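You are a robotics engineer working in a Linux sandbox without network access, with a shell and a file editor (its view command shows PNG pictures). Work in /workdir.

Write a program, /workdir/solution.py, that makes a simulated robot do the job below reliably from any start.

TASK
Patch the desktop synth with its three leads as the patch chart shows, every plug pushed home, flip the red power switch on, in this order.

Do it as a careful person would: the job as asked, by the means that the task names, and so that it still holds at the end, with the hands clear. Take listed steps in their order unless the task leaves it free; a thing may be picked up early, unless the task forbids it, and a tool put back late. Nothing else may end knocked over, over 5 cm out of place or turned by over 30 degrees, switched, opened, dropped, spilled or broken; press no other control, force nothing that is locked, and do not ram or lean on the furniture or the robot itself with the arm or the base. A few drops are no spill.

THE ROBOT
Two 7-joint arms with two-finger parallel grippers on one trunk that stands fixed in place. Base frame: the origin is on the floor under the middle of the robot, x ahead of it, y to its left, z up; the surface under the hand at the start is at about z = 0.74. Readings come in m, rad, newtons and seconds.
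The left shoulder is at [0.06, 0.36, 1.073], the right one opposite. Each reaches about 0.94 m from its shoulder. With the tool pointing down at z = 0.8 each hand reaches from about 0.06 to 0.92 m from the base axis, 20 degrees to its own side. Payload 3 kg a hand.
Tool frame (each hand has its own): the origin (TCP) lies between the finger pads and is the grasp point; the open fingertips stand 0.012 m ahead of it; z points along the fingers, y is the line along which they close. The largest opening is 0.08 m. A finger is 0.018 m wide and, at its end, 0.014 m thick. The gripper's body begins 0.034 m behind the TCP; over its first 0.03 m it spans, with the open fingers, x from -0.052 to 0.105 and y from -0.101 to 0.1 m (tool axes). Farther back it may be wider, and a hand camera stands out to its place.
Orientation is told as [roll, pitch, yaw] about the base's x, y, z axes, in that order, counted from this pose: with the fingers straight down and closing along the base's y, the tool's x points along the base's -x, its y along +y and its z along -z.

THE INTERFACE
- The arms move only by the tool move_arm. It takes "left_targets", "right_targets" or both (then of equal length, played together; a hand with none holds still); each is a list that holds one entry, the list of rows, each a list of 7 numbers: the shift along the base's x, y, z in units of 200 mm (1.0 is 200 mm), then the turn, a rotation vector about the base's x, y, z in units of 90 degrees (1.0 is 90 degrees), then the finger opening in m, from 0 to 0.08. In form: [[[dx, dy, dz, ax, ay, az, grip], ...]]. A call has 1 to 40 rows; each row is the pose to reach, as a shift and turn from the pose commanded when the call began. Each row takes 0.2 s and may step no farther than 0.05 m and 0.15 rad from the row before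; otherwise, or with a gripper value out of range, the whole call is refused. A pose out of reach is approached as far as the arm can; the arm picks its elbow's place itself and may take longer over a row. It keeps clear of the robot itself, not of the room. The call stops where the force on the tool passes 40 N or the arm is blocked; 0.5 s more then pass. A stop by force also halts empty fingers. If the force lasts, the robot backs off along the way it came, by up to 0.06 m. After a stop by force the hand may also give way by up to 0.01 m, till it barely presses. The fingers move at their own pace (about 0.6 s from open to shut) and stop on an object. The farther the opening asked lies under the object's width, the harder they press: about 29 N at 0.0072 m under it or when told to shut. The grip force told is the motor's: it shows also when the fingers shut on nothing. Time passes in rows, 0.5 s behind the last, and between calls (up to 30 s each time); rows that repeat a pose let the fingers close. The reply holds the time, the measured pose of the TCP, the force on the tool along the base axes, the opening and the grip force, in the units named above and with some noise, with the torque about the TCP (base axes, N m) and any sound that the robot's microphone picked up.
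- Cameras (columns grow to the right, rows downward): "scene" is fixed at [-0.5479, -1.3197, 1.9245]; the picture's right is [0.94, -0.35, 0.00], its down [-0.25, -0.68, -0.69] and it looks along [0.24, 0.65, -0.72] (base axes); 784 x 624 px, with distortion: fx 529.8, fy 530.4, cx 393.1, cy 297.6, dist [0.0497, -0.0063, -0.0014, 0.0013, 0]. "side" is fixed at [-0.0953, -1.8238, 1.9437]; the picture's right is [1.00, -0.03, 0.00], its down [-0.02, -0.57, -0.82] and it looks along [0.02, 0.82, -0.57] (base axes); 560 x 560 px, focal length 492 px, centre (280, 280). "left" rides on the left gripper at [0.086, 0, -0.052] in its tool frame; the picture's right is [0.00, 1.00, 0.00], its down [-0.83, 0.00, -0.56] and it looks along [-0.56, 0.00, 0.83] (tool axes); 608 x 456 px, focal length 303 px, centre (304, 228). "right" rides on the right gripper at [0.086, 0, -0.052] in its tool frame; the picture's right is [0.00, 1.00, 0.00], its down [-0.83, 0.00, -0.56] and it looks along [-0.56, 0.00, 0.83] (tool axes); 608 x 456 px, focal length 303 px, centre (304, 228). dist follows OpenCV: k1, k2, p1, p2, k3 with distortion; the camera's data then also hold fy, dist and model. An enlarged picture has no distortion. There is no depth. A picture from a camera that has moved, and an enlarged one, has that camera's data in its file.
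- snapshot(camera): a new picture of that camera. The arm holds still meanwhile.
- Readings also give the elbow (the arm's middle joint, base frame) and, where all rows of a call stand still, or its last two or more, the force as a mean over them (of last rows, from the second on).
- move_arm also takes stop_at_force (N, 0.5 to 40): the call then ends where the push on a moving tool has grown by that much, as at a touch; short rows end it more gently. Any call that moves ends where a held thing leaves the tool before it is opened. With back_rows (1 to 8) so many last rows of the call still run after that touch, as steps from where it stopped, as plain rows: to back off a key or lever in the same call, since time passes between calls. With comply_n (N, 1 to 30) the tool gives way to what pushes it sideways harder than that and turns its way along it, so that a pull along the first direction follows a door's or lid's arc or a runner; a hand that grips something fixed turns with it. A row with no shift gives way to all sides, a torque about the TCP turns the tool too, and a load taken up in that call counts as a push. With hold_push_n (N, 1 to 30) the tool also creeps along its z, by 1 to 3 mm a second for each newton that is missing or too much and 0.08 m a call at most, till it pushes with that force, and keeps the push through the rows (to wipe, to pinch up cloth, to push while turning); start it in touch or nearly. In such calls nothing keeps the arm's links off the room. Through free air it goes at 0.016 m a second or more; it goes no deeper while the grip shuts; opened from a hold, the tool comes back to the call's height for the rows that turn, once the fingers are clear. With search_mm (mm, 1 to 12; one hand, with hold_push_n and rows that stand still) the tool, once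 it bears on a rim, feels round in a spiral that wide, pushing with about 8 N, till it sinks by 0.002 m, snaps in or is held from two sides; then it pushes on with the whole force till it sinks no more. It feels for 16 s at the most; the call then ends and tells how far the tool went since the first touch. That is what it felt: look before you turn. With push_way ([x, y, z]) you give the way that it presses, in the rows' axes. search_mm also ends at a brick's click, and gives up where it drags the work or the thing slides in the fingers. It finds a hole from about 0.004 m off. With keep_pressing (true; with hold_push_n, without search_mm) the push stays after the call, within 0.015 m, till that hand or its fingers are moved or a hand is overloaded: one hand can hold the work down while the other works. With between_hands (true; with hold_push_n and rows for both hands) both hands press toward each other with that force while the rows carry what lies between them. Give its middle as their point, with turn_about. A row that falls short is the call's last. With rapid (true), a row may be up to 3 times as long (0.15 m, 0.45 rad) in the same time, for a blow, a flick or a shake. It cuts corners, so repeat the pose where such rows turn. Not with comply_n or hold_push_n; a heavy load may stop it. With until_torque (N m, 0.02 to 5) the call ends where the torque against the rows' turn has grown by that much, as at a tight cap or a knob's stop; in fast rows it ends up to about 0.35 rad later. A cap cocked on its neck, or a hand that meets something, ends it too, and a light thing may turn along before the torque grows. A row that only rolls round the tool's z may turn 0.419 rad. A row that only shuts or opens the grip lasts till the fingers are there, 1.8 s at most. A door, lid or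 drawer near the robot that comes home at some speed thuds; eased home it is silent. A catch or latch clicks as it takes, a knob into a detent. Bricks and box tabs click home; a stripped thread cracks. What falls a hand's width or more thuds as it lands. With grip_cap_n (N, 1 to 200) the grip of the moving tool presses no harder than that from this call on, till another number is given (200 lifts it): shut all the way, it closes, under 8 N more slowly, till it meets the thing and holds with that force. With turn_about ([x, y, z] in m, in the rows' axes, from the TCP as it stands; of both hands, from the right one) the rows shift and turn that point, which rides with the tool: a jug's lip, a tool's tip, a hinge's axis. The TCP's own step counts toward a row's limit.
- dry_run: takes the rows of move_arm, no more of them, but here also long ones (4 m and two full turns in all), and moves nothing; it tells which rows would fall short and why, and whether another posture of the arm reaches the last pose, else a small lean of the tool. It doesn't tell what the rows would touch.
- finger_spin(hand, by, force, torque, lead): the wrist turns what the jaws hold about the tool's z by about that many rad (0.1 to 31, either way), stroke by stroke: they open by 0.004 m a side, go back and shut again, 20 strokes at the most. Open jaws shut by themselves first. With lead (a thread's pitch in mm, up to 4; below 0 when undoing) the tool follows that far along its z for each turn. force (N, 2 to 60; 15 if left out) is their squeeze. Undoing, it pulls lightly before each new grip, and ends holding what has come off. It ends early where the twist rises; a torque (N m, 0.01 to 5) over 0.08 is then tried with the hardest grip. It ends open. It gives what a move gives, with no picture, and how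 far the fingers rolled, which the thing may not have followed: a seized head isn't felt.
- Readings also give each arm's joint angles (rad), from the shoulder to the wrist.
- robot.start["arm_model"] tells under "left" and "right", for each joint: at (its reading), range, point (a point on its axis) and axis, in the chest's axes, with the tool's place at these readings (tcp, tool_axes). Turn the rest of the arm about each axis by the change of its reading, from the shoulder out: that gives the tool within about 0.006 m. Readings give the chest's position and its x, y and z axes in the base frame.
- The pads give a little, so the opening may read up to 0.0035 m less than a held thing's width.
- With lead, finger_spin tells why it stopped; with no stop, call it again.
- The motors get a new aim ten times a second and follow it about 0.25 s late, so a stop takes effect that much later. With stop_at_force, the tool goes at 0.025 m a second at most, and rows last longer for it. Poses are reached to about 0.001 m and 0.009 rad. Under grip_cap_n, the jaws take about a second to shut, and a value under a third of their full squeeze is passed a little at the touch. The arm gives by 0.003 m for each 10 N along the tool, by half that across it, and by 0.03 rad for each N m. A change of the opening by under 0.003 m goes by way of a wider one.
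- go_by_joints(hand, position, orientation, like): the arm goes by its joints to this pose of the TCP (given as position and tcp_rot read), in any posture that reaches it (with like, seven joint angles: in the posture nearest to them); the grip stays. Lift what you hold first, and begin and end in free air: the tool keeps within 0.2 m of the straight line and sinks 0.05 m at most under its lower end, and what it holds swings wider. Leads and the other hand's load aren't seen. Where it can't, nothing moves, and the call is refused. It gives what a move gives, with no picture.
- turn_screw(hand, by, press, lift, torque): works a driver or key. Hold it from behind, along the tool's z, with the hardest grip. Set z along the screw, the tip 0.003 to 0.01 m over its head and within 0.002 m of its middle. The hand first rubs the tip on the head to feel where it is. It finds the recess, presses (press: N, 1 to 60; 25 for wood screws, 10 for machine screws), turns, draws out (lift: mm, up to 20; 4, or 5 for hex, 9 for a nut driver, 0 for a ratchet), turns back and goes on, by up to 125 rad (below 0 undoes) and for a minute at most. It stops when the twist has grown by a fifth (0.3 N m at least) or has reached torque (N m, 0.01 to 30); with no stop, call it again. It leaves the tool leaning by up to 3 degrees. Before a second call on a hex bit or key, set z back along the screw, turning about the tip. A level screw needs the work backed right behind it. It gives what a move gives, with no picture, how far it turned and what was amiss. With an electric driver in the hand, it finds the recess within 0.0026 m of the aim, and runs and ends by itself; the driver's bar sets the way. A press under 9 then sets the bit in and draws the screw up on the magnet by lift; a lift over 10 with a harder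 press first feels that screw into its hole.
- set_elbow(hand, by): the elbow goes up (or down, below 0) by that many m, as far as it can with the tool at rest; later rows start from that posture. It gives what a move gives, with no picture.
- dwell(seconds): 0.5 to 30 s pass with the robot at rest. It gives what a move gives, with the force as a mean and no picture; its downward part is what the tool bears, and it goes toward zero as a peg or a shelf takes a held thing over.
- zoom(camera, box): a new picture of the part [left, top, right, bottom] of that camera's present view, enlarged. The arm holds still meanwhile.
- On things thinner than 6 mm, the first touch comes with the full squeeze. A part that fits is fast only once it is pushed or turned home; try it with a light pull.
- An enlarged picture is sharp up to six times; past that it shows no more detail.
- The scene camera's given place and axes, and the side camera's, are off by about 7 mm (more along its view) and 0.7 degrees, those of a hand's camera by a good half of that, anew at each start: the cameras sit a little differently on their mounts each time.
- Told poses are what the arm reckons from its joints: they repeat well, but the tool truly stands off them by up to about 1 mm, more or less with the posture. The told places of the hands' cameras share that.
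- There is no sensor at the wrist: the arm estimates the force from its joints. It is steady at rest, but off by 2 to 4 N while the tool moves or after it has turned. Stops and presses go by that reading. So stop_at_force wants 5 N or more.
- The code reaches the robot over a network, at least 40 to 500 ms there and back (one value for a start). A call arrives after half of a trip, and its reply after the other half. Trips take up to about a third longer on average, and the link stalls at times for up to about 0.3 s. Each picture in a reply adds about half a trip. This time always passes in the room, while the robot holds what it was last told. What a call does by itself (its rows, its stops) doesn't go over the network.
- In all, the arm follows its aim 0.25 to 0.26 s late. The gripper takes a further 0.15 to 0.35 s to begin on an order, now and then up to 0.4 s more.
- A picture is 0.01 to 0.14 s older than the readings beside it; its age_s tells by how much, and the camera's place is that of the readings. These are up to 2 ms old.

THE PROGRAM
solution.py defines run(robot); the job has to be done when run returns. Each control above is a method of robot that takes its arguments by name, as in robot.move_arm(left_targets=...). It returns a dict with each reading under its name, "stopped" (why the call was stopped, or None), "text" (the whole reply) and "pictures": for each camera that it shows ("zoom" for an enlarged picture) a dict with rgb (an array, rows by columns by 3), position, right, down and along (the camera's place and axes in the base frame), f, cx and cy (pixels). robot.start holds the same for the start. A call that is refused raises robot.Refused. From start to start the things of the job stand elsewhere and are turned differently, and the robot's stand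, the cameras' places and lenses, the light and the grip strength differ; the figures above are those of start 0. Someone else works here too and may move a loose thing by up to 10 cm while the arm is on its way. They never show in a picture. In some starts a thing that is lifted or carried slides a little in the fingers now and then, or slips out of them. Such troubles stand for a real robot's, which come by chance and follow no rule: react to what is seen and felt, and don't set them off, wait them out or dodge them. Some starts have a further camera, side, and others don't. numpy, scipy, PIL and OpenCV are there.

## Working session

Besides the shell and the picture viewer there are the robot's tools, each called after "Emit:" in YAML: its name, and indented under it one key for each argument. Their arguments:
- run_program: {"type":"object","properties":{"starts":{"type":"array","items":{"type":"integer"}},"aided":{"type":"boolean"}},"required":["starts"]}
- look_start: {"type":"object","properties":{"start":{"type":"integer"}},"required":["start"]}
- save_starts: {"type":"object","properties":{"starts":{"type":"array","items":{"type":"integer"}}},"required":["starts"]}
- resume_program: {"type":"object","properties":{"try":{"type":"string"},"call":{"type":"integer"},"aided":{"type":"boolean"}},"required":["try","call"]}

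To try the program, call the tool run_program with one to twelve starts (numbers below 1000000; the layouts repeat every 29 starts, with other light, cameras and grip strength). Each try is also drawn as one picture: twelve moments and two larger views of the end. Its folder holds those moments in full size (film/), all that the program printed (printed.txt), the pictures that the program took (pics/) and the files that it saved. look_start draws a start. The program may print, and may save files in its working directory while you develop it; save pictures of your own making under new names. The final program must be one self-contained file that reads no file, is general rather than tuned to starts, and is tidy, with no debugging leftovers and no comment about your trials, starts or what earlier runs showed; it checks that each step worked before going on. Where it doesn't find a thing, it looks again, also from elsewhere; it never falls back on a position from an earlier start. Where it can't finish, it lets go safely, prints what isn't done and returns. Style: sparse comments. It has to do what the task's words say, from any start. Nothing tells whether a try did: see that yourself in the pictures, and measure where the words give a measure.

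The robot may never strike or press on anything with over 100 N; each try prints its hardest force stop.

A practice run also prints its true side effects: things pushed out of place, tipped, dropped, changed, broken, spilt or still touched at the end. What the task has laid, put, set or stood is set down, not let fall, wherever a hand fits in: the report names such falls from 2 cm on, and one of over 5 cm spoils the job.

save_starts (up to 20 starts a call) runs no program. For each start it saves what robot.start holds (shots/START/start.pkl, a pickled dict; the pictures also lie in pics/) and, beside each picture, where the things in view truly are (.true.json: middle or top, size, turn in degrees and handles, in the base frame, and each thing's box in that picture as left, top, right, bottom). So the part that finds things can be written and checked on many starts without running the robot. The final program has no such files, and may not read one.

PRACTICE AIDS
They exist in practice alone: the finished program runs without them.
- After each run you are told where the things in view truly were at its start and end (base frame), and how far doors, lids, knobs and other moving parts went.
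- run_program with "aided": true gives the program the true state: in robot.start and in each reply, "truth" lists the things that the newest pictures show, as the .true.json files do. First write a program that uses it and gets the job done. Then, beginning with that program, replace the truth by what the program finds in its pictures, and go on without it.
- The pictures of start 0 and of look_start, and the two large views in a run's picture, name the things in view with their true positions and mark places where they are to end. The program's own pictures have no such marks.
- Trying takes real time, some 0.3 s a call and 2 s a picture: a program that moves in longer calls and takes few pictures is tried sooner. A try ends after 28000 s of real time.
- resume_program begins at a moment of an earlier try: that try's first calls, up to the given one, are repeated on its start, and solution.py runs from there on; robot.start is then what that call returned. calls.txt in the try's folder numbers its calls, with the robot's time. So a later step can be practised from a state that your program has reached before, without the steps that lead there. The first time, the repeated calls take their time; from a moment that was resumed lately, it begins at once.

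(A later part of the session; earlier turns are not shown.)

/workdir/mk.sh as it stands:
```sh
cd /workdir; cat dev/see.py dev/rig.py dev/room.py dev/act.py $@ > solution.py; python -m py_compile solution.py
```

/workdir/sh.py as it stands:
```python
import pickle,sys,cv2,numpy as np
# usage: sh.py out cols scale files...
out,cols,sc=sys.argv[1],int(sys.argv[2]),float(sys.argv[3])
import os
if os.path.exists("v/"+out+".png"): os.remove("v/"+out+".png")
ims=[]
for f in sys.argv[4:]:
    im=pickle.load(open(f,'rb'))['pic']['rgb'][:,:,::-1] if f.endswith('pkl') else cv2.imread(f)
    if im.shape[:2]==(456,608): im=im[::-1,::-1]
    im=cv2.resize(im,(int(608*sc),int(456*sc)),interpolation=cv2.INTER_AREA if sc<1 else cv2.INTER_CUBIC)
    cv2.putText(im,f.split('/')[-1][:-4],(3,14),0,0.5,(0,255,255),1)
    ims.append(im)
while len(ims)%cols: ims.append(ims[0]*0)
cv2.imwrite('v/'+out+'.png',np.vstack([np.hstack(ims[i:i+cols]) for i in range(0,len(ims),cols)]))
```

Emit:
run_program:
  starts: [15,16,17,18,19,20,21,22,23,24]

```text
start 15: the program ran to its end; ended at 839 s after 340 calls; force stops 0; side effects: none; picture: runs/026_start15/film.png
truly, at the start (base frame, m): yellow synth lead middle [0.651, -0.26, 0.743]; yellow synth plug middle [0.744, -0.191, 0.747], turned -58.0 degrees; yellow synth plug middle [0.766, -0.226, 0.747], turned -58.0 degrees; green synth lead middle [0.681, 0.055, 0.743]; green synth plug middle [0.663, 0.173, 0.747], turned -1.0 degrees; green synth plug middle [0.705, 0.172, 0.747], turned -1.0 degrees; purple synth lead middle [0.738, 0.273, 0.743]; purple synth plug middle [0.854, 0.297, 0.747], turned -88.0 degrees; purple synth plug middle [0.856, 0.255, 0.747], turned -88.0 degrees; red power switch middle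 [0.812, -0.08, 0.856], turned to -14.0 degrees (shut -14.0, open 14.0); desktop synth tune knob middle [0.819, 0.139, 0.86], turned to -20.0 degrees (shut -140.0, open 140.0); desktop synth speed knob middle [0.824, 0.085, 0.86], turned to 40.0 degrees (shut -140.0, open 140.0); thumb nut middle [0.706, -0.437, 0.892], turned -90.0 degrees; desktop synth volume knob middle [0.828, 0.03, 0.86], turned to -60.0 degrees (shut -140.0, open 140.0); desktop synth cutoff knob middle [0.832, -0.022, 0.86], turned to 75.0 degrees (shut -140.0, open 140.0); valve guard middle [0.706, -0.505, 0.859], turned -90.0 degrees
truly, at the end (base frame, m): yellow synth lead middle [0.655, 0.031, 0.778]; yellow synth plug middle [0.759, -0.034, 0.814], turned -86.0 degrees; yellow synth plug middle [0.746, 0.118, 0.774], turned -85.0 degrees; green synth lead middle [0.646, -0.013, 0.777]; green synth plug middle [0.752, 0.059, 0.774], turned -85.0 degrees; green synth plug middle [0.762, -0.069, 0.814], turned -86.0 degrees; purple synth lead middle [0.659, -0.039, 0.773]; purple synth plug middle [0.763, -0.099, 0.774], turned -86.0 degrees; purple synth plug middle [0.754, 0.029, 0.814], turned -85.0 degrees; red power switch middle [0.813, -0.08, 0.856], turned to 14.0 degrees (shut -14.0, open 14.0); thumb nut middle [0.706, -0.437, 0.892], turned -90.0 degrees; desktop synth tune knob middle [0.82, 0.139, 0.86], turned to -20.0 degrees (shut -140.0, open 140.0); desktop synth speed knob middle [0.824, 0.085, 0.86], turned to 40.0 degrees (shut -140.0, open 140.0); valve guard middle [0.706, -0.505, 0.859], turned -90.0 degrees; valve middle [0.706, -0.479, 0.828], turned -90.0 degrees; scrap tray middle [0.72, -0.325, 0.754], turned -88.0 degrees
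truly, parts that move: red power switch turns from -14 (shut) to 14 (open) degrees: -14 at the start, -14 to 14 on the way, 14 at the end; desktop synth tune knob turns from -140 (shut) to 140 (open) degrees: -20 at the start, -20 to -20 on the way, -20 at the end; desktop synth speed knob turns from -140 (shut) to 140 (open) degrees: 40 at the start, 40 to 40 on the way, 40 at the end; desktop synth volume knob turns from -140 (shut) to 140 (open) degrees: -60 at the start, -60 to -60 on the way, -60 at the end; desktop synth cutoff knob turns from -140 (shut) to 140 (open) degrees: 75 at the start, 75 to 75 on the way, 75 at the end

start 16: the program ran to its end; ended at 599 s after 272 calls; force stops 0; side effects: none; picture: runs/026_start16/film.png
truly, at the start (base frame, m): yellow synth lead middle [0.612, -0.098, 0.743]; yellow synth plug middle [0.727, -0.127, 0.747], turned -114.0 degrees; yellow synth plug middle [0.71, -0.166, 0.747], turned -114.0 degrees; green synth lead middle [0.525, -0.026, 0.743]; green synth plug middle [0.533, 0.092, 0.747], turned -14.0 degrees; green synth plug middle [0.574, 0.082, 0.747], turned -14.0 degrees; purple synth lead middle [0.633, 0.377, 0.743]; purple synth plug middle [0.742, 0.33, 0.747], turned -124.0 degrees; purple synth plug middle [0.719, 0.295, 0.747], turned -124.0 degrees; red power switch middle [0.755, -0.043, 0.856], turned to -14.0 degrees (shut -14.0, open 14.0); thumb nut middle [0.656, -0.387, 0.892], turned -90.0 degrees; desktop synth tune knob middle [0.772, 0.176, 0.86], turned to -20.0 degrees (shut -140.0, open 140.0); valve guard middle [0.656, -0.455, 0.859], turned -90.0 degrees; desktop synth speed knob middle [0.774, 0.121, 0.86], turned to 40.0 degrees (shut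 -140.0, open 140.0); valve middle [0.656, -0.429, 0.828], turned -90.0 degrees; scrap tray middle [0.67, -0.275, 0.754], turned -88.0 degrees
truly, at the end (base frame, m): yellow synth lead middle [0.605, 0.073, 0.775]; yellow synth plug middle [0.704, 0.005, 0.814], turned -88.0 degrees; yellow synth plug middle [0.698, 0.158, 0.774], turned -87.0 degrees; green synth lead middle [0.591, 0.03, 0.775]; green synth plug middle [0.7, 0.098, 0.774], turned -88.0 degrees; green synth plug middle [0.704, -0.03, 0.814], turned -88.0 degrees; purple synth lead middle [0.603, 0.003, 0.773]; purple synth plug middle [0.706, -0.06, 0.774], turned -89.0 degrees; purple synth plug middle [0.7, 0.068, 0.814], turned -87.0 degrees; red power switch middle [0.756, -0.043, 0.856], turned to 13.7 degrees (shut -14.0, open 14.0); thumb nut middle [0.656, -0.387, 0.892], turned -90.0 degrees; valve guard middle [0.656, -0.455, 0.859], turned -90.0 degrees; desktop synth tune knob middle [0.772, 0.176, 0.86], turned to -20.0 degrees (shut -140.0, open 140.0); valve middle [0.656, -0.429, 0.828], turned -90.0 degrees; desktop synth speed knob middle [0.774, 0.121, 0.86], turned to 40.0 degrees (shut -140.0, open 140.0); desktop synth volume knob middle [0.776, 0.066, 0.86], turned to -60.0 degrees (shut -140.0, open 140.0)
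truly, parts that move: red power switch turns from -14 (shut) to 14 (open) degrees: -14 at the start, -14 to 14 on the way, 13.7 at the end; desktop synth tune knob turns from -140 (shut) to 140 (open) degrees: -20 at the start, -20 to -20 on the way, -20 at the end; desktop synth speed knob turns from -140 (shut) to 140 (open) degrees: 40 at the start, 40 to 40 on the way, 40 at the end; desktop synth volume knob turns from -140 (shut) to 140 (open) degrees: -60 at the start, -60 to -60 on the way, -60 at the end; desktop synth cutoff knob turns from -140 (shut) to 140 (open) degrees: 75 at the start, 75 to 75 on the way, 75 at the end

start 17: the program ran to its end; ended at 711 s after 298 calls; force stops 0; side effects: none; picture: runs/026_start17/film.png
truly, at the start (base frame, m): yellow synth lead middle [0.688, -0.384, 0.743]; yellow synth plug middle [0.787, -0.318, 0.747], turned -66.0 degrees; yellow synth plug middle [0.804, -0.356, 0.747], turned -66.0 degrees; green synth lead middle [0.528, -0.211, 0.743]; green synth plug middle [0.508, -0.094, 0.747], turned 0.0 degrees; green synth plug middle [0.55, -0.094, 0.747], turned 0.0 degrees; purple synth lead middle [0.641, 0.146, 0.743]; purple synth plug middle [0.76, 0.14, 0.747], turned -103.0 degrees; purple synth plug middle [0.75, 0.099, 0.747], turned -103.0 degrees; red power switch middle [0.703, -0.222, 0.856], turned to -14.0 degrees (shut -14.0, open 14.0); desktop synth tune knob middle [0.757, -0.009, 0.86], turned to -20.0 degrees (shut -140.0, open 140.0); desktop synth speed knob middle [0.749, -0.064, 0.86], turned to 40.0 degrees (shut -140.0, open 140.0); desktop synth volume knob middle [0.742, -0.118, 0.86], turned to -60.0 degrees (shut -140.0, open 140.0); desktop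 synth cutoff knob middle [0.735, -0.17, 0.86], turned to 75.0 degrees (shut -140.0, open 140.0)
truly, at the end (base frame, m): yellow synth lead middle [0.575, -0.083, 0.777]; yellow synth plug middle [0.681, -0.014, 0.774], turned 83.0 degrees; yellow synth plug middle [0.66, -0.166, 0.814], turned 82.0 degrees; green synth lead middle [0.555, -0.121, 0.775]; green synth plug middle [0.673, -0.074, 0.774], turned -98.0 degrees; green synth plug middle [0.656, -0.2, 0.814], turned -98.0 degrees; purple synth lead middle [0.561, -0.15, 0.773]; purple synth plug middle [0.651, -0.231, 0.774], turned -99.0 degrees; purple synth plug middle [0.668, -0.103, 0.814], turned -97.0 degrees; red power switch middle [0.704, -0.222, 0.856], turned to 14.0 degrees (shut -14.0, open 14.0); desktop synth cutoff knob middle [0.735, -0.17, 0.86], turned to 75.0 degrees (shut -140.0, open 140.0); desktop synth volume knob middle [0.742, -0.118, 0.86], turned to -60.0 degrees (shut -140.0, open 140.0); desktop synth speed knob middle [0.749, -0.064, 0.86], turned to 40.0 degrees (shut -140.0, open 140.0); desktop synth middle [0.736, -0.118, 0.797], turned -98.0 degrees; desktop synth tune knob middle [0.757, -0.009, 0.86], turned to -20.0 degrees (shut -140.0, open 140.0); teal band t-shirt middle [0.627, 0.434, 0.766], its own corners (two of the hem, then the upper outer ends) [[0.645, 0.426, 0.741], [0.611, 0.485, 0.741], [0.589, 0.521, 0.745], [0.693, 0.361, 0.741]], the middle of its top edge [0.627, 0.549, 0.741], 24% lying open
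truly, parts that move: red power switch turns from -14 (shut) to 14 (open) degrees: -14 at the start, -14 to 14 on the way, 14 at the end; desktop synth tune knob turns from -140 (shut) to 140 (open) degrees: -20 at the start, -20 to -20 on the way, -20 at the end; desktop synth speed knob turns from -140 (shut) to 140 (open) degrees: 40 at the start, 40 to 40 on the way, 40 at the end; desktop synth volume knob turns from -140 (shut) to 140 (open) degrees: -60 at the start, -60 to -60 on the way, -60 at the end; desktop synth cutoff knob turns from -140 (shut) to 140 (open) degrees: 75 at the start, 75 to 75 on the way, 75 at the end; preamp gain knob turns from -140 (shut) to 140 (open) degrees: -140 at the start, -140 to -140 on the way, -140 at the end

start 18: the program ran to its end; ended at 691 s after 327 calls; force stops 0; side effects: none; picture: runs/026_start18/film.png
truly, at the start (base frame, m): yellow synth lead middle [0.556, -0.114, 0.743]; yellow synth plug middle [0.674, -0.125, 0.747], turned -105.0 degrees; yellow synth plug middle [0.663, -0.165, 0.747], turned -105.0 degrees; green synth lead middle [0.565, -0.036, 0.745]; green synth plug middle [0.61, 0.075, 0.747], turned -32.0 degrees; green synth plug middle [0.645, 0.051, 0.747], turned -32.0 degrees; purple synth lead middle [0.547, 0.241, 0.743]; purple synth plug middle [0.666, 0.241, 0.747], turned -100.0 degrees; purple synth plug middle [0.659, 0.2, 0.747], turned -100.0 degrees; red power switch middle [0.782, -0.121, 0.856], turned to -14.0 degrees (shut -14.0, open 14.0); thumb nut middle [0.606, -0.487, 0.892], turned -90.0 degrees; scrap tray middle [0.62, -0.375, 0.754], turned -88.0 degrees; valve guard middle [0.606, -0.555, 0.859], turned -90.0 degrees; desktop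 synth tune knob middle [0.812, 0.096, 0.86], turned to -20.0 degrees (shut -140.0, open 140.0); valve middle [0.606, -0.529, 0.828], turned -90.0 degrees; desktop synth cutoff knob middle [0.808, -0.066, 0.86], turned to 75.0 degrees (shut -140.0, open 140.0)
truly, at the end (base frame, m): yellow synth lead middle [0.639, 0.004, 0.775]; yellow synth plug middle [0.734, -0.07, 0.814], turned -92.0 degrees; yellow synth plug middle [0.738, 0.083, 0.774], turned -91.0 degrees; green synth lead middle [0.624, -0.038, 0.774]; green synth plug middle [0.736, 0.023, 0.774], turned -91.0 degrees; green synth plug middle [0.733, -0.105, 0.814], turned -92.0 degrees; purple synth lead middle [0.635, -0.065, 0.773]; purple synth plug middle [0.732, -0.136, 0.774], turned -92.0 degrees; purple synth plug middle [0.735, -0.007, 0.814], turned -91.0 degrees; red power switch middle [0.783, -0.121, 0.856], turned to 14.0 degrees (shut -14.0, open 14.0); thumb nut middle [0.606, -0.487, 0.892], turned -90.0 degrees; desktop synth tune knob middle [0.812, 0.096, 0.86], turned to -20.0 degrees (shut -140.0, open 140.0); desktop synth cutoff knob middle [0.808, -0.066, 0.86], turned to 75.0 degrees (shut -140.0, open 140.0); scrap tray middle [0.62, -0.375, 0.754], turned -88.0 degrees; desktop synth speed knob middle [0.811, 0.041, 0.86], turned to 40.0 degrees (shut -140.0, open 140.0); valve guard middle [0.606, -0.555, 0.859], turned -90.0 degrees
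truly, parts that move: red power switch turns from -14 (shut) to 14 (open) degrees: -14 at the start, -14 to 14 on the way, 14 at the end; desktop synth tune knob turns from -140 (shut) to 140 (open) degrees: -20 at the start, -20 to -20 on the way, -20 at the end; desktop synth cutoff knob turns from -140 (shut) to 140 (open) degrees: 75 at the start, 75 to 75 on the way, 75 at the end; desktop synth speed knob turns from -140 (shut) to 140 (open) degrees: 40 at the start, 40 to 40 on the way, 40 at the end; desktop synth volume knob turns from -140 (shut) to 140 (open) degrees: -60 at the start, -60 to -60 on the way, -60 at the end

start 19: the program ran to its end; ended at 888 s after 409 calls; force stops 0; side effects: none; picture: runs/026_start19/film.png
truly, at the start (base frame, m): yellow synth lead middle [0.73, -0.268, 0.743]; yellow synth plug middle [0.844, -0.237, 0.747], turned -85.0 degrees; yellow synth plug middle [0.848, -0.279, 0.747], turned -85.0 degrees; green synth lead middle [0.663, -0.022, 0.743]; green synth plug middle [0.604, 0.081, 0.747], turned 19.0 degrees; green synth plug middle [0.644, 0.095, 0.747], turned 19.0 degrees; purple synth lead middle [0.657, 0.241, 0.743]; purple synth plug middle [0.774, 0.263, 0.747], turned -89.0 degrees; purple synth plug middle [0.775, 0.221, 0.747], turned -89.0 degrees; red power switch middle [0.763, -0.146, 0.856], turned to -14.0 degrees (shut -14.0, open 14.0); thumb nut middle [0.606, -0.487, 0.892], turned -90.0 degrees; desktop synth cutoff knob middle [0.785, -0.089, 0.86], turned to 75.0 degrees (shut -140.0, open 140.0); desktop synth volume knob middle [0.783, -0.037, 0.86], turned to -60.0 degrees (shut -140.0, open 140.0); valve guard middle [0.606, -0.555, 0.859], turned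 -90.0 degrees; scrap tray middle [0.62, -0.375, 0.754], turned -88.0 degrees; valve middle [0.606, -0.529, 0.828], turned -90.0 degrees
truly, at the end (base frame, m): yellow synth lead middle [0.613, -0.03, 0.775]; yellow synth plug middle [0.712, -0.098, 0.814], turned -88.0 degrees; yellow synth plug middle [0.706, 0.055, 0.774], turned -87.0 degrees; green synth lead middle [0.601, -0.072, 0.774]; green synth plug middle [0.708, -0.005, 0.774], turned -88.0 degrees; green synth plug middle [0.713, -0.133, 0.814], turned -88.0 degrees; purple synth lead middle [0.613, -0.098, 0.774]; purple synth plug middle [0.714, -0.164, 0.774], turned -89.0 degrees; purple synth plug middle [0.709, -0.035, 0.814], turned -87.0 degrees; red power switch middle [0.764, -0.146, 0.856], turned to 13.8 degrees (shut -14.0, open 14.0); thumb nut middle [0.606, -0.487, 0.892], turned -90.0 degrees; desktop synth cutoff knob middle [0.786, -0.089, 0.86], turned to 75.0 degrees (shut -140.0, open 140.0); desktop synth tune knob middle [0.78, 0.073, 0.86], turned to -20.0 degrees (shut -140.0, open 140.0); scrap tray middle [0.62, -0.375, 0.754], turned -88.0 degrees; desktop synth volume knob middle [0.784, -0.037, 0.86], turned to -60.0 degrees (shut -140.0, open 140.0); valve guard middle [0.606, -0.555, 0.859], turned -90.0 degrees
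truly, parts that move: red power switch turns from -14 (shut) to 14 (open) degrees: -14 at the start, -14 to 14 on the way, 13.8 at the end; desktop synth cutoff knob turns from -140 (shut) to 140 (open) degrees: 75 at the start, 75 to 75 on the way, 75 at the end; desktop synth volume knob turns from -140 (shut) to 140 (open) degrees: -60 at the start, -60 to -60 on the way, -60 at the end; desktop synth tune knob turns from -140 (shut) to 140 (open) degrees: -20 at the start, -20 to -20 on the way, -20 at the end; desktop synth speed knob turns from -140 (shut) to 140 (open) degrees: 40 at the start, 40 to 40 on the way, 40 at the end; preamp gain knob turns from -140 (shut) to 140 (open) degrees: -140 at the start, -140 to -140 on the way, -140 at the end

start 20: the program ran to its end; ended at 2174 s after 993 calls; force stops 1, the hardest at 40 N; side effects: green synth lead is still touched; picture: runs/026_start20/film.png
truly, at the start (base frame, m): yellow synth lead middle [0.747, -0.309, 0.743]; yellow synth plug middle [0.865, -0.297, 0.747], turned -95.0 degrees; yellow synth plug middle [0.862, -0.339, 0.747], turned -95.0 degrees; green synth lead middle [0.661, -0.157, 0.743]; green synth plug middle [0.576, -0.074, 0.747], turned 35.0 degrees; green synth plug middle [0.611, -0.05, 0.747], turned 35.0 degrees; purple synth lead middle [0.564, 0.169, 0.743]; purple synth plug middle [0.683, 0.175, 0.747], turned -97.0 degrees; purple synth plug middle [0.677, 0.133, 0.747], turned -97.0 degrees; red power switch middle [0.728, -0.186, 0.857], turned to -14.0 degrees (shut -14.0, open 14.0); desktop synth tune knob middle [0.763, 0.031, 0.86], turned to -20.0 degrees (shut -140.0, open 140.0); desktop synth speed knob middle [0.76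, -0.024, 0.86], turned to 40.0 degrees (shut -140.0, open 140.0); desktop synth volume knob middle [0.758, -0.079, 0.86], turned to -60.0 degrees (shut -140.0, open 140.0); thumb nut middle [0.656, -0.537, 0.892], turned -90.0 degrees; desktop synth cutoff knob middle [0.755, -0.131, 0.861], turned to 75.0 degrees (shut -140.0, open 140.0)
truly, at the end (base frame, m): yellow synth lead middle [0.638, 0.262, 0.75]; yellow synth plug middle [0.776, 0.312, 0.747], turned -80.0 degrees; yellow synth plug middle [0.686, 0.128, 0.774], turned -147.0 degrees; green synth lead middle [0.529, 0.05, 0.763]; green synth plug middle [0.634, 0.096, 0.774], turned -145.0 degrees; green synth plug middle [0.512, 0.047, 0.766], turned 22.0 degrees; purple synth lead middle [0.409, 0.089, 0.751]; purple synth plug middle [0.501, 0.011, 0.775], turned -147.0 degrees; purple synth plug middle [0.415, -0.04, 0.747], turned -165.0 degrees; red power switch middle [0.542, -0.023, 0.857], turned to -14.0 degrees (shut -14.0, open 14.0); desktop synth middle [0.642, 0.02, 0.797], turned -147.0 degrees; desktop synth cutoff knob middle [0.602, -0.013, 0.861], turned to 75.0 degrees (shut -140.0, open 140.0); desktop synth volume knob middle [0.646, 0.015, 0.86], turned to -60.0 degrees (shut -140.0, open 140.0); desktop synth speed knob middle [0.692, 0.045, 0.86], turned to 40.0 degrees (shut -140.0, open 140.0); desktop synth tune knob middle [0.738, 0.074, 0.86], turned to -20.0 degrees (shut -140.0, open 140.0); thumb nut middle [0.656, -0.537, 0.892], turned -90.0 degrees
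truly, parts that move: red power switch turns from -14 (shut) to 14 (open) degrees: -14 at the start, -14 to -14 on the way, -14 at the end; desktop synth tune knob turns from -140 (shut) to 140 (open) degrees: -20 at the start, -20 to -20 on the way, -20 at the end; desktop synth speed knob turns from -140 (shut) to 140 (open) degrees: 40 at the start, 40 to 40 on the way, 40 at the end; desktop synth volume knob turns from -140 (shut) to 140 (open) degrees: -60 at the start, -60 to -60 on the way, -60 at the end; desktop synth cutoff knob turns from -140 (shut) to 140 (open) degrees: 75 at the start, 75 to 75 on the way, 75 at the end
Stopped: a cable is hooked on the left hand
Not done: the green plug in FILTER CUTOFF, the purple plug in AMP IN, the yellow plug in FILTER IN, the power switch

start 21: the program ran to its end; ended at 828 s after 343 calls; force stops 0; side effects: none; picture: runs/026_start21/film.png
truly, at the start (base frame, m): yellow synth lead middle [0.699, -0.226, 0.743]; yellow synth plug middle [0.817, -0.215, 0.747], turned -95.0 degrees; yellow synth plug middle [0.813, -0.257, 0.747], turned -95.0 degrees; green synth lead middle [0.566, -0.034, 0.743]; green synth plug middle [0.521, 0.076, 0.747], turned 12.0 degrees; green synth plug middle [0.562, 0.085, 0.747], turned 12.0 degrees; purple synth lead middle [0.559, 0.253, 0.743]; purple synth plug middle [0.677, 0.235, 0.747], turned -109.0 degrees; purple synth plug middle [0.663, 0.195, 0.747], turned -109.0 degrees; red power switch middle [0.675, -0.146, 0.856], turned to -14.0 degrees (shut -14.0, open 14.0); desktop synth tune knob middle [0.703, 0.072, 0.86], turned to -20.0 degrees (shut -140.0, open 140.0); thumb nut middle [0.606, -0.487, 0.892], turned -90.0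 degrees; desktop synth speed knob middle [0.702, 0.017, 0.86], turned to 40.0 degrees (shut -140.0, open 140.0); desktop synth cutoff knob middle [0.701, -0.09, 0.86], turned to 75.0 degrees (shut -140.0, open 140.0); desktop synth volume knob middle [0.702, -0.038, 0.86], turned to -60.0 degrees (shut -140.0, open 140.0); valve guard middle [0.606, -0.555, 0.859], turned -90.0 degrees
truly, at the end (base frame, m): yellow synth lead middle [0.532, -0.022, 0.777]; yellow synth plug middle [0.627, -0.096, 0.814], turned -91.0 degrees; yellow synth plug middle [0.629, 0.057, 0.774], turned -90.0 degrees; green synth lead middle [0.516, -0.066, 0.776]; green synth plug middle [0.628, -0.003, 0.774], turned -90.0 degrees; green synth plug middle [0.627, -0.131, 0.814], turned -91.0 degrees; purple synth lead middle [0.527, -0.093, 0.773]; purple synth plug middle [0.627, -0.161, 0.774], turned -91.0 degrees; purple synth plug middle [0.627, -0.033, 0.814], turned -90.0 degrees; red power switch middle [0.677, -0.146, 0.856], turned to 14.0 degrees (shut -14.0, open 14.0); thumb nut middle [0.606, -0.487, 0.892], turned -90.0 degrees; desktop synth cutoff knob middle [0.702, -0.091, 0.86], turned to 75.0 degrees (shut -140.0, open 140.0); desktop synth tune knob middle [0.703, 0.071, 0.86], turned to -20.0 degrees (shut -140.0, open 140.0); desktop synth volume knob middle [0.702, -0.039, 0.86], turned to -60.0 degrees (shut -140.0, open 140.0); desktop synth speed knob middle [0.703, 0.016, 0.86], turned to 40.0 degrees (shut -140.0, open 140.0); scrap tray middle [0.62, -0.375, 0.754], turned -88.0 degrees
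truly, parts that move: red power switch turns from -14 (shut) to 14 (open) degrees: -14 at the start, -14 to 14 on the way, 14 at the end; desktop synth tune knob turns from -140 (shut) to 140 (open) degrees: -20 at the start, -20 to -20 on the way, -20 at the end; desktop synth speed knob turns from -140 (shut) to 140 (open) degrees: 40 at the start, 40 to 40 on the way, 40 at the end; desktop synth cutoff knob turns from -140 (shut) to 140 (open) degrees: 75 at the start, 75 to 75 on the way, 75 at the end; desktop synth volume knob turns from -140 (shut) to 140 (open) degrees: -60 at the start, -60 to -60 on the way, -60 at the end; preamp gain knob turns from -140 (shut) to 140 (open) degrees: -140 at the start, -140 to -140 on the way, -140 at the end

start 22: the program ran to its end; ended at 1307 s after 561 calls; force stops 0; side effects: none; picture: runs/026_start22/film.png
truly, at the start (base frame, m): yellow synth lead middle [0.695, -0.334, 0.743]; yellow synth plug middle [0.806, -0.293, 0.747], turned -80.0 degrees; yellow synth plug middle [0.814, -0.334, 0.747], turned -80.0 degrees; green synth lead middle [0.621, -0.168, 0.743]; green synth plug middle [0.599, -0.051, 0.747], turned 0.0 degrees; green synth plug middle [0.641, -0.051, 0.747], turned 1.0 degrees; purple synth lead middle [0.659, 0.254, 0.743]; purple synth plug middle [0.763, 0.197, 0.747], turned -129.0 degrees; purple synth plug middle [0.737, 0.164, 0.747], turned -129.0 degrees; red power switch middle [0.791, -0.16, 0.856], turned to -14.0 degrees (shut -14.0, open 14.0); thumb nut middle [0.706, -0.537, 0.892], turned -90.0 degrees; desktop synth tune knob middle [0.824, 0.056, 0.86], turned to -20.0 degrees (shut -140.0, open 140.0); desktop synth speed knob middle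 [0.822, 0.001, 0.86], turned to 40.0 degrees (shut -140.0, open 140.0); desktop synth volume knob middle [0.82, -0.053, 0.86], turned to -60.0 degrees (shut -140.0, open 140.0); valve guard middle [0.706, -0.605, 0.859], turned -90.0 degrees; desktop synth cutoff knob middle [0.817, -0.105, 0.86], turned to 75.0 degrees (shut -140.0, open 140.0)
truly, at the end (base frame, m): yellow synth lead middle [0.648, -0.032, 0.777]; yellow synth plug middle [0.743, -0.108, 0.814], turned -93.0 degrees; yellow synth plug middle [0.749, 0.044, 0.774], turned -92.0 degrees; green synth lead middle [0.634, -0.078, 0.774]; green synth plug middle [0.747, -0.016, 0.774], turned -92.0 degrees; green synth plug middle [0.742, -0.143, 0.814], turned -93.0 degrees; purple synth lead middle [0.634, -0.096, 0.778]; purple synth plug middle [0.745, -0.045, 0.814], turned -92.0 degrees; purple synth plug middle [0.74, -0.174, 0.774], turned -93.0 degrees; red power switch middle [0.792, -0.16, 0.856], turned to 14.0 degrees (shut -14.0, open 14.0); desktop synth cutoff knob middle [0.818, -0.105, 0.86], turned to 75.0 degrees (shut -140.0, open 140.0); desktop synth volume knob middle [0.82, -0.053, 0.86], turned to -60.0 degrees (shut -140.0, open 140.0); desktop synth tune knob middle [0.824, 0.056, 0.86], turned to -20.0 degrees (shut -140.0, open 140.0); thumb nut middle [0.706, -0.537, 0.892], turned -90.0 degrees; desktop synth speed knob middle [0.822, 0.001, 0.86], turned to 40.0 degrees (shut -140.0, open 140.0)
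truly, parts that move: red power switch turns from -14 (shut) to 14 (open) degrees: -14 at the start, -14 to 14 on the way, 14 at the end; desktop synth tune knob turns from -140 (shut) to 140 (open) degrees: -20 at the start, -20 to -20 on the way, -20 at the end; desktop synth speed knob turns from -140 (shut) to 140 (open) degrees: 40 at the start, 40 to 40 on the way, 40 at the end; desktop synth volume knob turns from -140 (shut) to 140 (open) degrees: -60 at the start, -60 to -60 on the way, -60 at the end; desktop synth cutoff knob turns from -140 (shut) to 140 (open) degrees: 75 at the start, 75 to 75 on the way, 75 at the end

start 23: the program ran to its end; ended at 755 s after 328 calls; force stops 0; side effects: none; picture: runs/026_start23/film.png
truly, at the start (base frame, m): yellow synth lead middle [0.601, -0.228, 0.743]; yellow synth plug middle [0.717, -0.202, 0.747], turned -88.0 degrees; yellow synth plug middle [0.719, -0.244, 0.747], turned -88.0 degrees; green synth lead middle [0.541, -0.129, 0.743]; green synth plug middle [0.49, -0.021, 0.747], turned 15.0 degrees; green synth plug middle [0.531, -0.01, 0.747], turned 15.0 degrees; purple synth lead middle [0.683, 0.214, 0.743]; purple synth plug middle [0.802, 0.22, 0.747], turned -97.0 degrees; purple synth plug middle [0.796, 0.179, 0.747], turned -97.0 degrees; red power switch middle [0.745, -0.115, 0.856], turned to -14.0 degrees (shut -14.0, open 14.0); desktop synth tune knob middle [0.796, 0.098, 0.86], turned to -20.0 degrees (shut -140.0, open 140.0); desktop synth speed knob middle [0.789, 0.044, 0.86], turned to 40.0 degrees (shut -140.0, open 140.0); thumb nut middle [0.606, -0.487, 0.892], turned -90.0 degrees; desktop synth volume knob middle [0.783, -0.011,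 0.86], turned to -60.0 degrees (shut -140.0, open 140.0); desktop synth cutoff knob middle [0.776, -0.063, 0.86], turned to 75.0 degrees (shut -140.0, open 140.0); desktop synth middle [0.777, -0.01, 0.797], turned -97.0 degrees
truly, at the end (base frame, m): yellow synth lead middle [0.615, 0.023, 0.775]; yellow synth plug middle [0.702, -0.059, 0.814], turned -97.0 degrees; yellow synth plug middle [0.72, 0.092, 0.774], turned -96.0 degrees; green synth lead middle [0.595, -0.019, 0.775]; green synth plug middle [0.713, 0.033, 0.774], turned -97.0 degrees; green synth plug middle [0.698, -0.094, 0.814], turned -97.0 degrees; purple synth lead middle [0.605, -0.047, 0.774]; purple synth plug middle [0.695, -0.125, 0.774], turned -98.0 degrees; purple synth plug middle [0.71, 0.003, 0.814], turned -96.0 degrees; red power switch middle [0.747, -0.115, 0.856], turned to 13.8 degrees (shut -14.0, open 14.0); thumb nut middle [0.606, -0.487, 0.892], turned -90.0 degrees; desktop synth cutoff knob middle [0.777, -0.063, 0.86], turned to 75.0 degrees (shut -140.0, open 140.0); desktop synth tune knob middle [0.796, 0.098, 0.86], turned to -20.0 degrees (shut -140.0, open 140.0); scrap tray middle [0.62, -0.375, 0.754], turned -88.0 degrees; desktop synth speed knob middle [0.789, 0.044, 0.86], turned to 40.0 degrees (shut -140.0, open 140.0); valve guard middle [0.606, -0.555, 0.859], turned -90.0 degrees
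truly, parts that move: red power switch turns from -14 (shut) to 14 (open) degrees: -14 at the start, -14 to 14 on the way, 13.8 at the end; desktop synth tune knob turns from -140 (shut) to 140 (open) degrees: -20 at the start, -20 to -20 on the way, -20 at the end; desktop synth speed knob turns from -140 (shut) to 140 (open) degrees: 40 at the start, 40 to 40 on the way, 40 at the end; desktop synth volume knob turns from -140 (shut) to 140 (open) degrees: -60 at the start, -60 to -60 on the way, -60 at the end; desktop synth cutoff knob turns from -140 (shut) to 140 (open) degrees: 75 at the start, 75 to 75 on the way, 75 at the end

start 24: the program ran to its end; ended at 768 s after 356 calls; force stops 1, the hardest at 40 N; side effects: none; picture: runs/026_start24/film.png
truly, at the start (base frame, m): yellow synth lead middle [0.703, -0.124, 0.743]; yellow synth plug middle [0.822, -0.132, 0.747], turned -104.0 degrees; yellow synth plug middle [0.812, -0.173, 0.747], turned -104.0 degrees; green synth lead middle [0.568, 0.008, 0.743]; green synth plug middle [0.495, 0.102, 0.747], turned 28.0 degrees; green synth plug middle [0.532, 0.122, 0.747], turned 28.0 degrees; purple synth lead middle [0.662, 0.298, 0.743]; purple synth plug middle [0.78, 0.316, 0.747], turned -91.0 degrees; purple synth plug middle [0.779, 0.274, 0.747], turned -91.0 degrees; red power switch middle [0.733, -0.029, 0.856], turned to -14.0 degrees (shut -14.0, open 14.0); thumb nut middle [0.606, -0.387, 0.892], turned -90.0 degrees; desktop synth cutoff knob middle [0.763, 0.025, 0.86], turned to 75.0 degrees (shut -140.0, open 140.0); desktop synth volume knob middle [0.767, 0.077, 0.86], turned to -60.0 degrees (shut -140.0, open 140.0); scrap tray middle [0.62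, -0.275, 0.754], turned -88.0 degrees; valve guard middle [0.606, -0.455, 0.859], turned -90.0 degrees; valve middle [0.606, -0.429, 0.828], turned -90.0 degrees
truly, at the end (base frame, m): yellow synth lead middle [0.597, 0.108, 0.779]; yellow synth plug middle [0.688, 0.026, 0.814], turned -96.0 degrees; yellow synth plug middle [0.703, 0.178, 0.774], turned -95.0 degrees; green synth lead middle [0.58, 0.063, 0.776]; green synth plug middle [0.697, 0.118, 0.774], turned -95.0 degrees; green synth plug middle [0.685, -0.009, 0.814], turned -95.0 degrees; purple synth lead middle [0.589, 0.037, 0.776]; purple synth plug middle [0.682, -0.039, 0.774], turned -96.0 degrees; purple synth plug middle [0.694, 0.088, 0.814], turned -95.0 degrees; red power switch middle [0.734, -0.029, 0.856], turned to 14.0 degrees (shut -14.0, open 14.0); thumb nut middle [0.606, -0.387, 0.892], turned -90.0 degrees; valve guard middle [0.606, -0.455, 0.859], turned -90.0 degrees; valve middle [0.606, -0.429, 0.828], turned -90.0 degrees; desktop synth tune knob middle [0.778, 0.186, 0.86], turned to -20.0 degrees (shut -140.0, open 140.0); desktop synth speed knob middle [0.773, 0.131, 0.86], turned to 40.0 degrees (shut -140.0, open 140.0); thumb nut middle [0.606, -0.523, 0.892], turned -90.0 degrees
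truly, parts that move: red power switch turns from -14 (shut) to 14 (open) degrees: -14 at the start, -14 to 14 on the way, 14 at the end; desktop synth cutoff knob turns from -140 (shut) to 140 (open) degrees: 75 at the start, 75 to 75 on the way, 75 at the end; desktop synth volume knob turns from -140 (shut) to 140 (open) degrees: -60 at the start, -60 to -60 on the way, -60 at the end; desktop synth tune knob turns from -140 (shut) to 140 (open) degrees: -20 at the start, -20 to -20 on the way, -20 at the end; desktop synth speed knob turns from -140 (shut) to 140 (open) degrees: 40 at the start, 40 to 40 on the way, 40 at the end; preamp gain knob turns from -140 (shut) to 140 (open) degrees: -140 at the start, -140 to -140 on the way, -140 at the end
```

View /workdir/runs/026_start20/film.png

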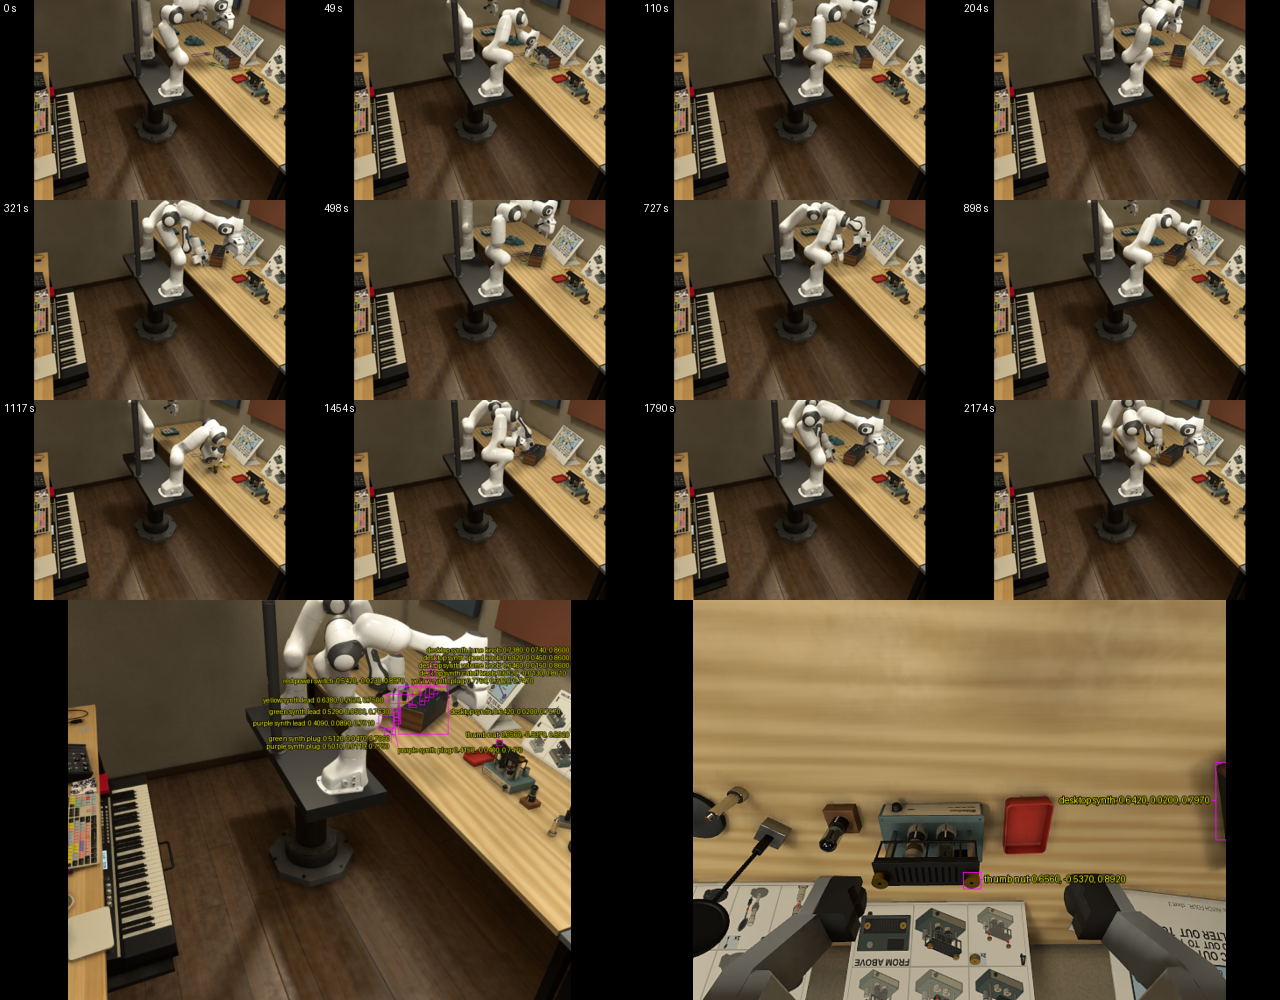

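```bash
cd /workdir; sh mk.sh dev/hook.py; ls runs/026_start20/pics | grep -c png; ls runs/026_start20/pics | grep png | head -60 | tr '\n' ' '
```

```text
208
000_left.png 000_right.png 000_scene.png 000_side.png 002_left.png 003_right.png 006_left.png 008_left.png 011_left.png 015_left.png 018_right.png 020_right.png 024_right.png 028_left.png 029_right.png 030_zoom.png 035_zoom.png 064_left.png 066_right.png 067_zoom.png 071_zoom.png 089_right.png 092_left.png 096_right.png 097_left.png 098_zoom.png 1015_left.png 1016_right.png 1017_zoom.png 1018_zoom.png 1019_zoom.png 1022_zoom.png 112_left.png 113_right.png 114_zoom.png 120_zoom.png 139_left.png 140_right.png 141_zoom.png 145_zoom.png 165_left.png 166_right.png 167_zoom.png 172_zoom.png 190_left.png 191_right.png 192_zoom.png 196_zoom.png 214_left.png 215_right.png 216_zoom.png 220_zoom.png 237_left.png 238_right.png 239_zoom.png 245_zoom.png 264_left.png 265_right.png 266_zoom.png 267_zoom.png 
```

```bash
cd /workdir && P=runs/026_start20/pics; python sh.py a 4 0.65 $P/{030_zoom,035_zoom,067_zoom,071_zoom,089_right,098_zoom,114_zoom,141_zoom}.png; sed -n 28,100p runs/026_start20/calls.txt | awk '{printf "%s:%s ",$1,$2; if($4!="move_arm")printf "%s ",$4}'
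```

```text
28:53.1 29:55.9 30:58.5 31:59.3 32:63.6 33:68.0 34:70.9 35:79.5 36:82.0 37:83.6 38:85.9 39:86.8 40:87.6 41:89.2 42:92.1 43:94.0 44:95.2 45:96.3 46:104.8 47:106.0 48:110.2 49:110.4 snapshot 50:110.6 snapshot 51:111.2 zoom 52:116.7 53:121.8 54:121.9 zoom 55:125.7 56:128.5 57:130.6 58:131.9 59:134.2 60:136.0 61:143.9 62:145.0 63:147.2 64:148.2 65:152.3 66:154.3 67:158.2 68:158.3 snapshot 69:161.5 70:161.6 snapshot 71:164.2 72:170.0 73:170.1 snapshot 74:170.4 snapshot 75:170.6 zoom 76:171.8 77:174.1 78:177.1 79:179.2 80:182.1 81:183.4 82:184.6 83:185.7 84:193.8 85:195.2 86:199.3 87:199.4 snapshot 88:199.6 snapshot 89:200.2 zoom 90:202.3 go_by_joints 91:204.2 go_by_joints 92:207.8 93:213.0 94:213.2 zoom 95:216.6 96:219.4 97:222.5 98:223.9 99:225.7 100:226.7 
```

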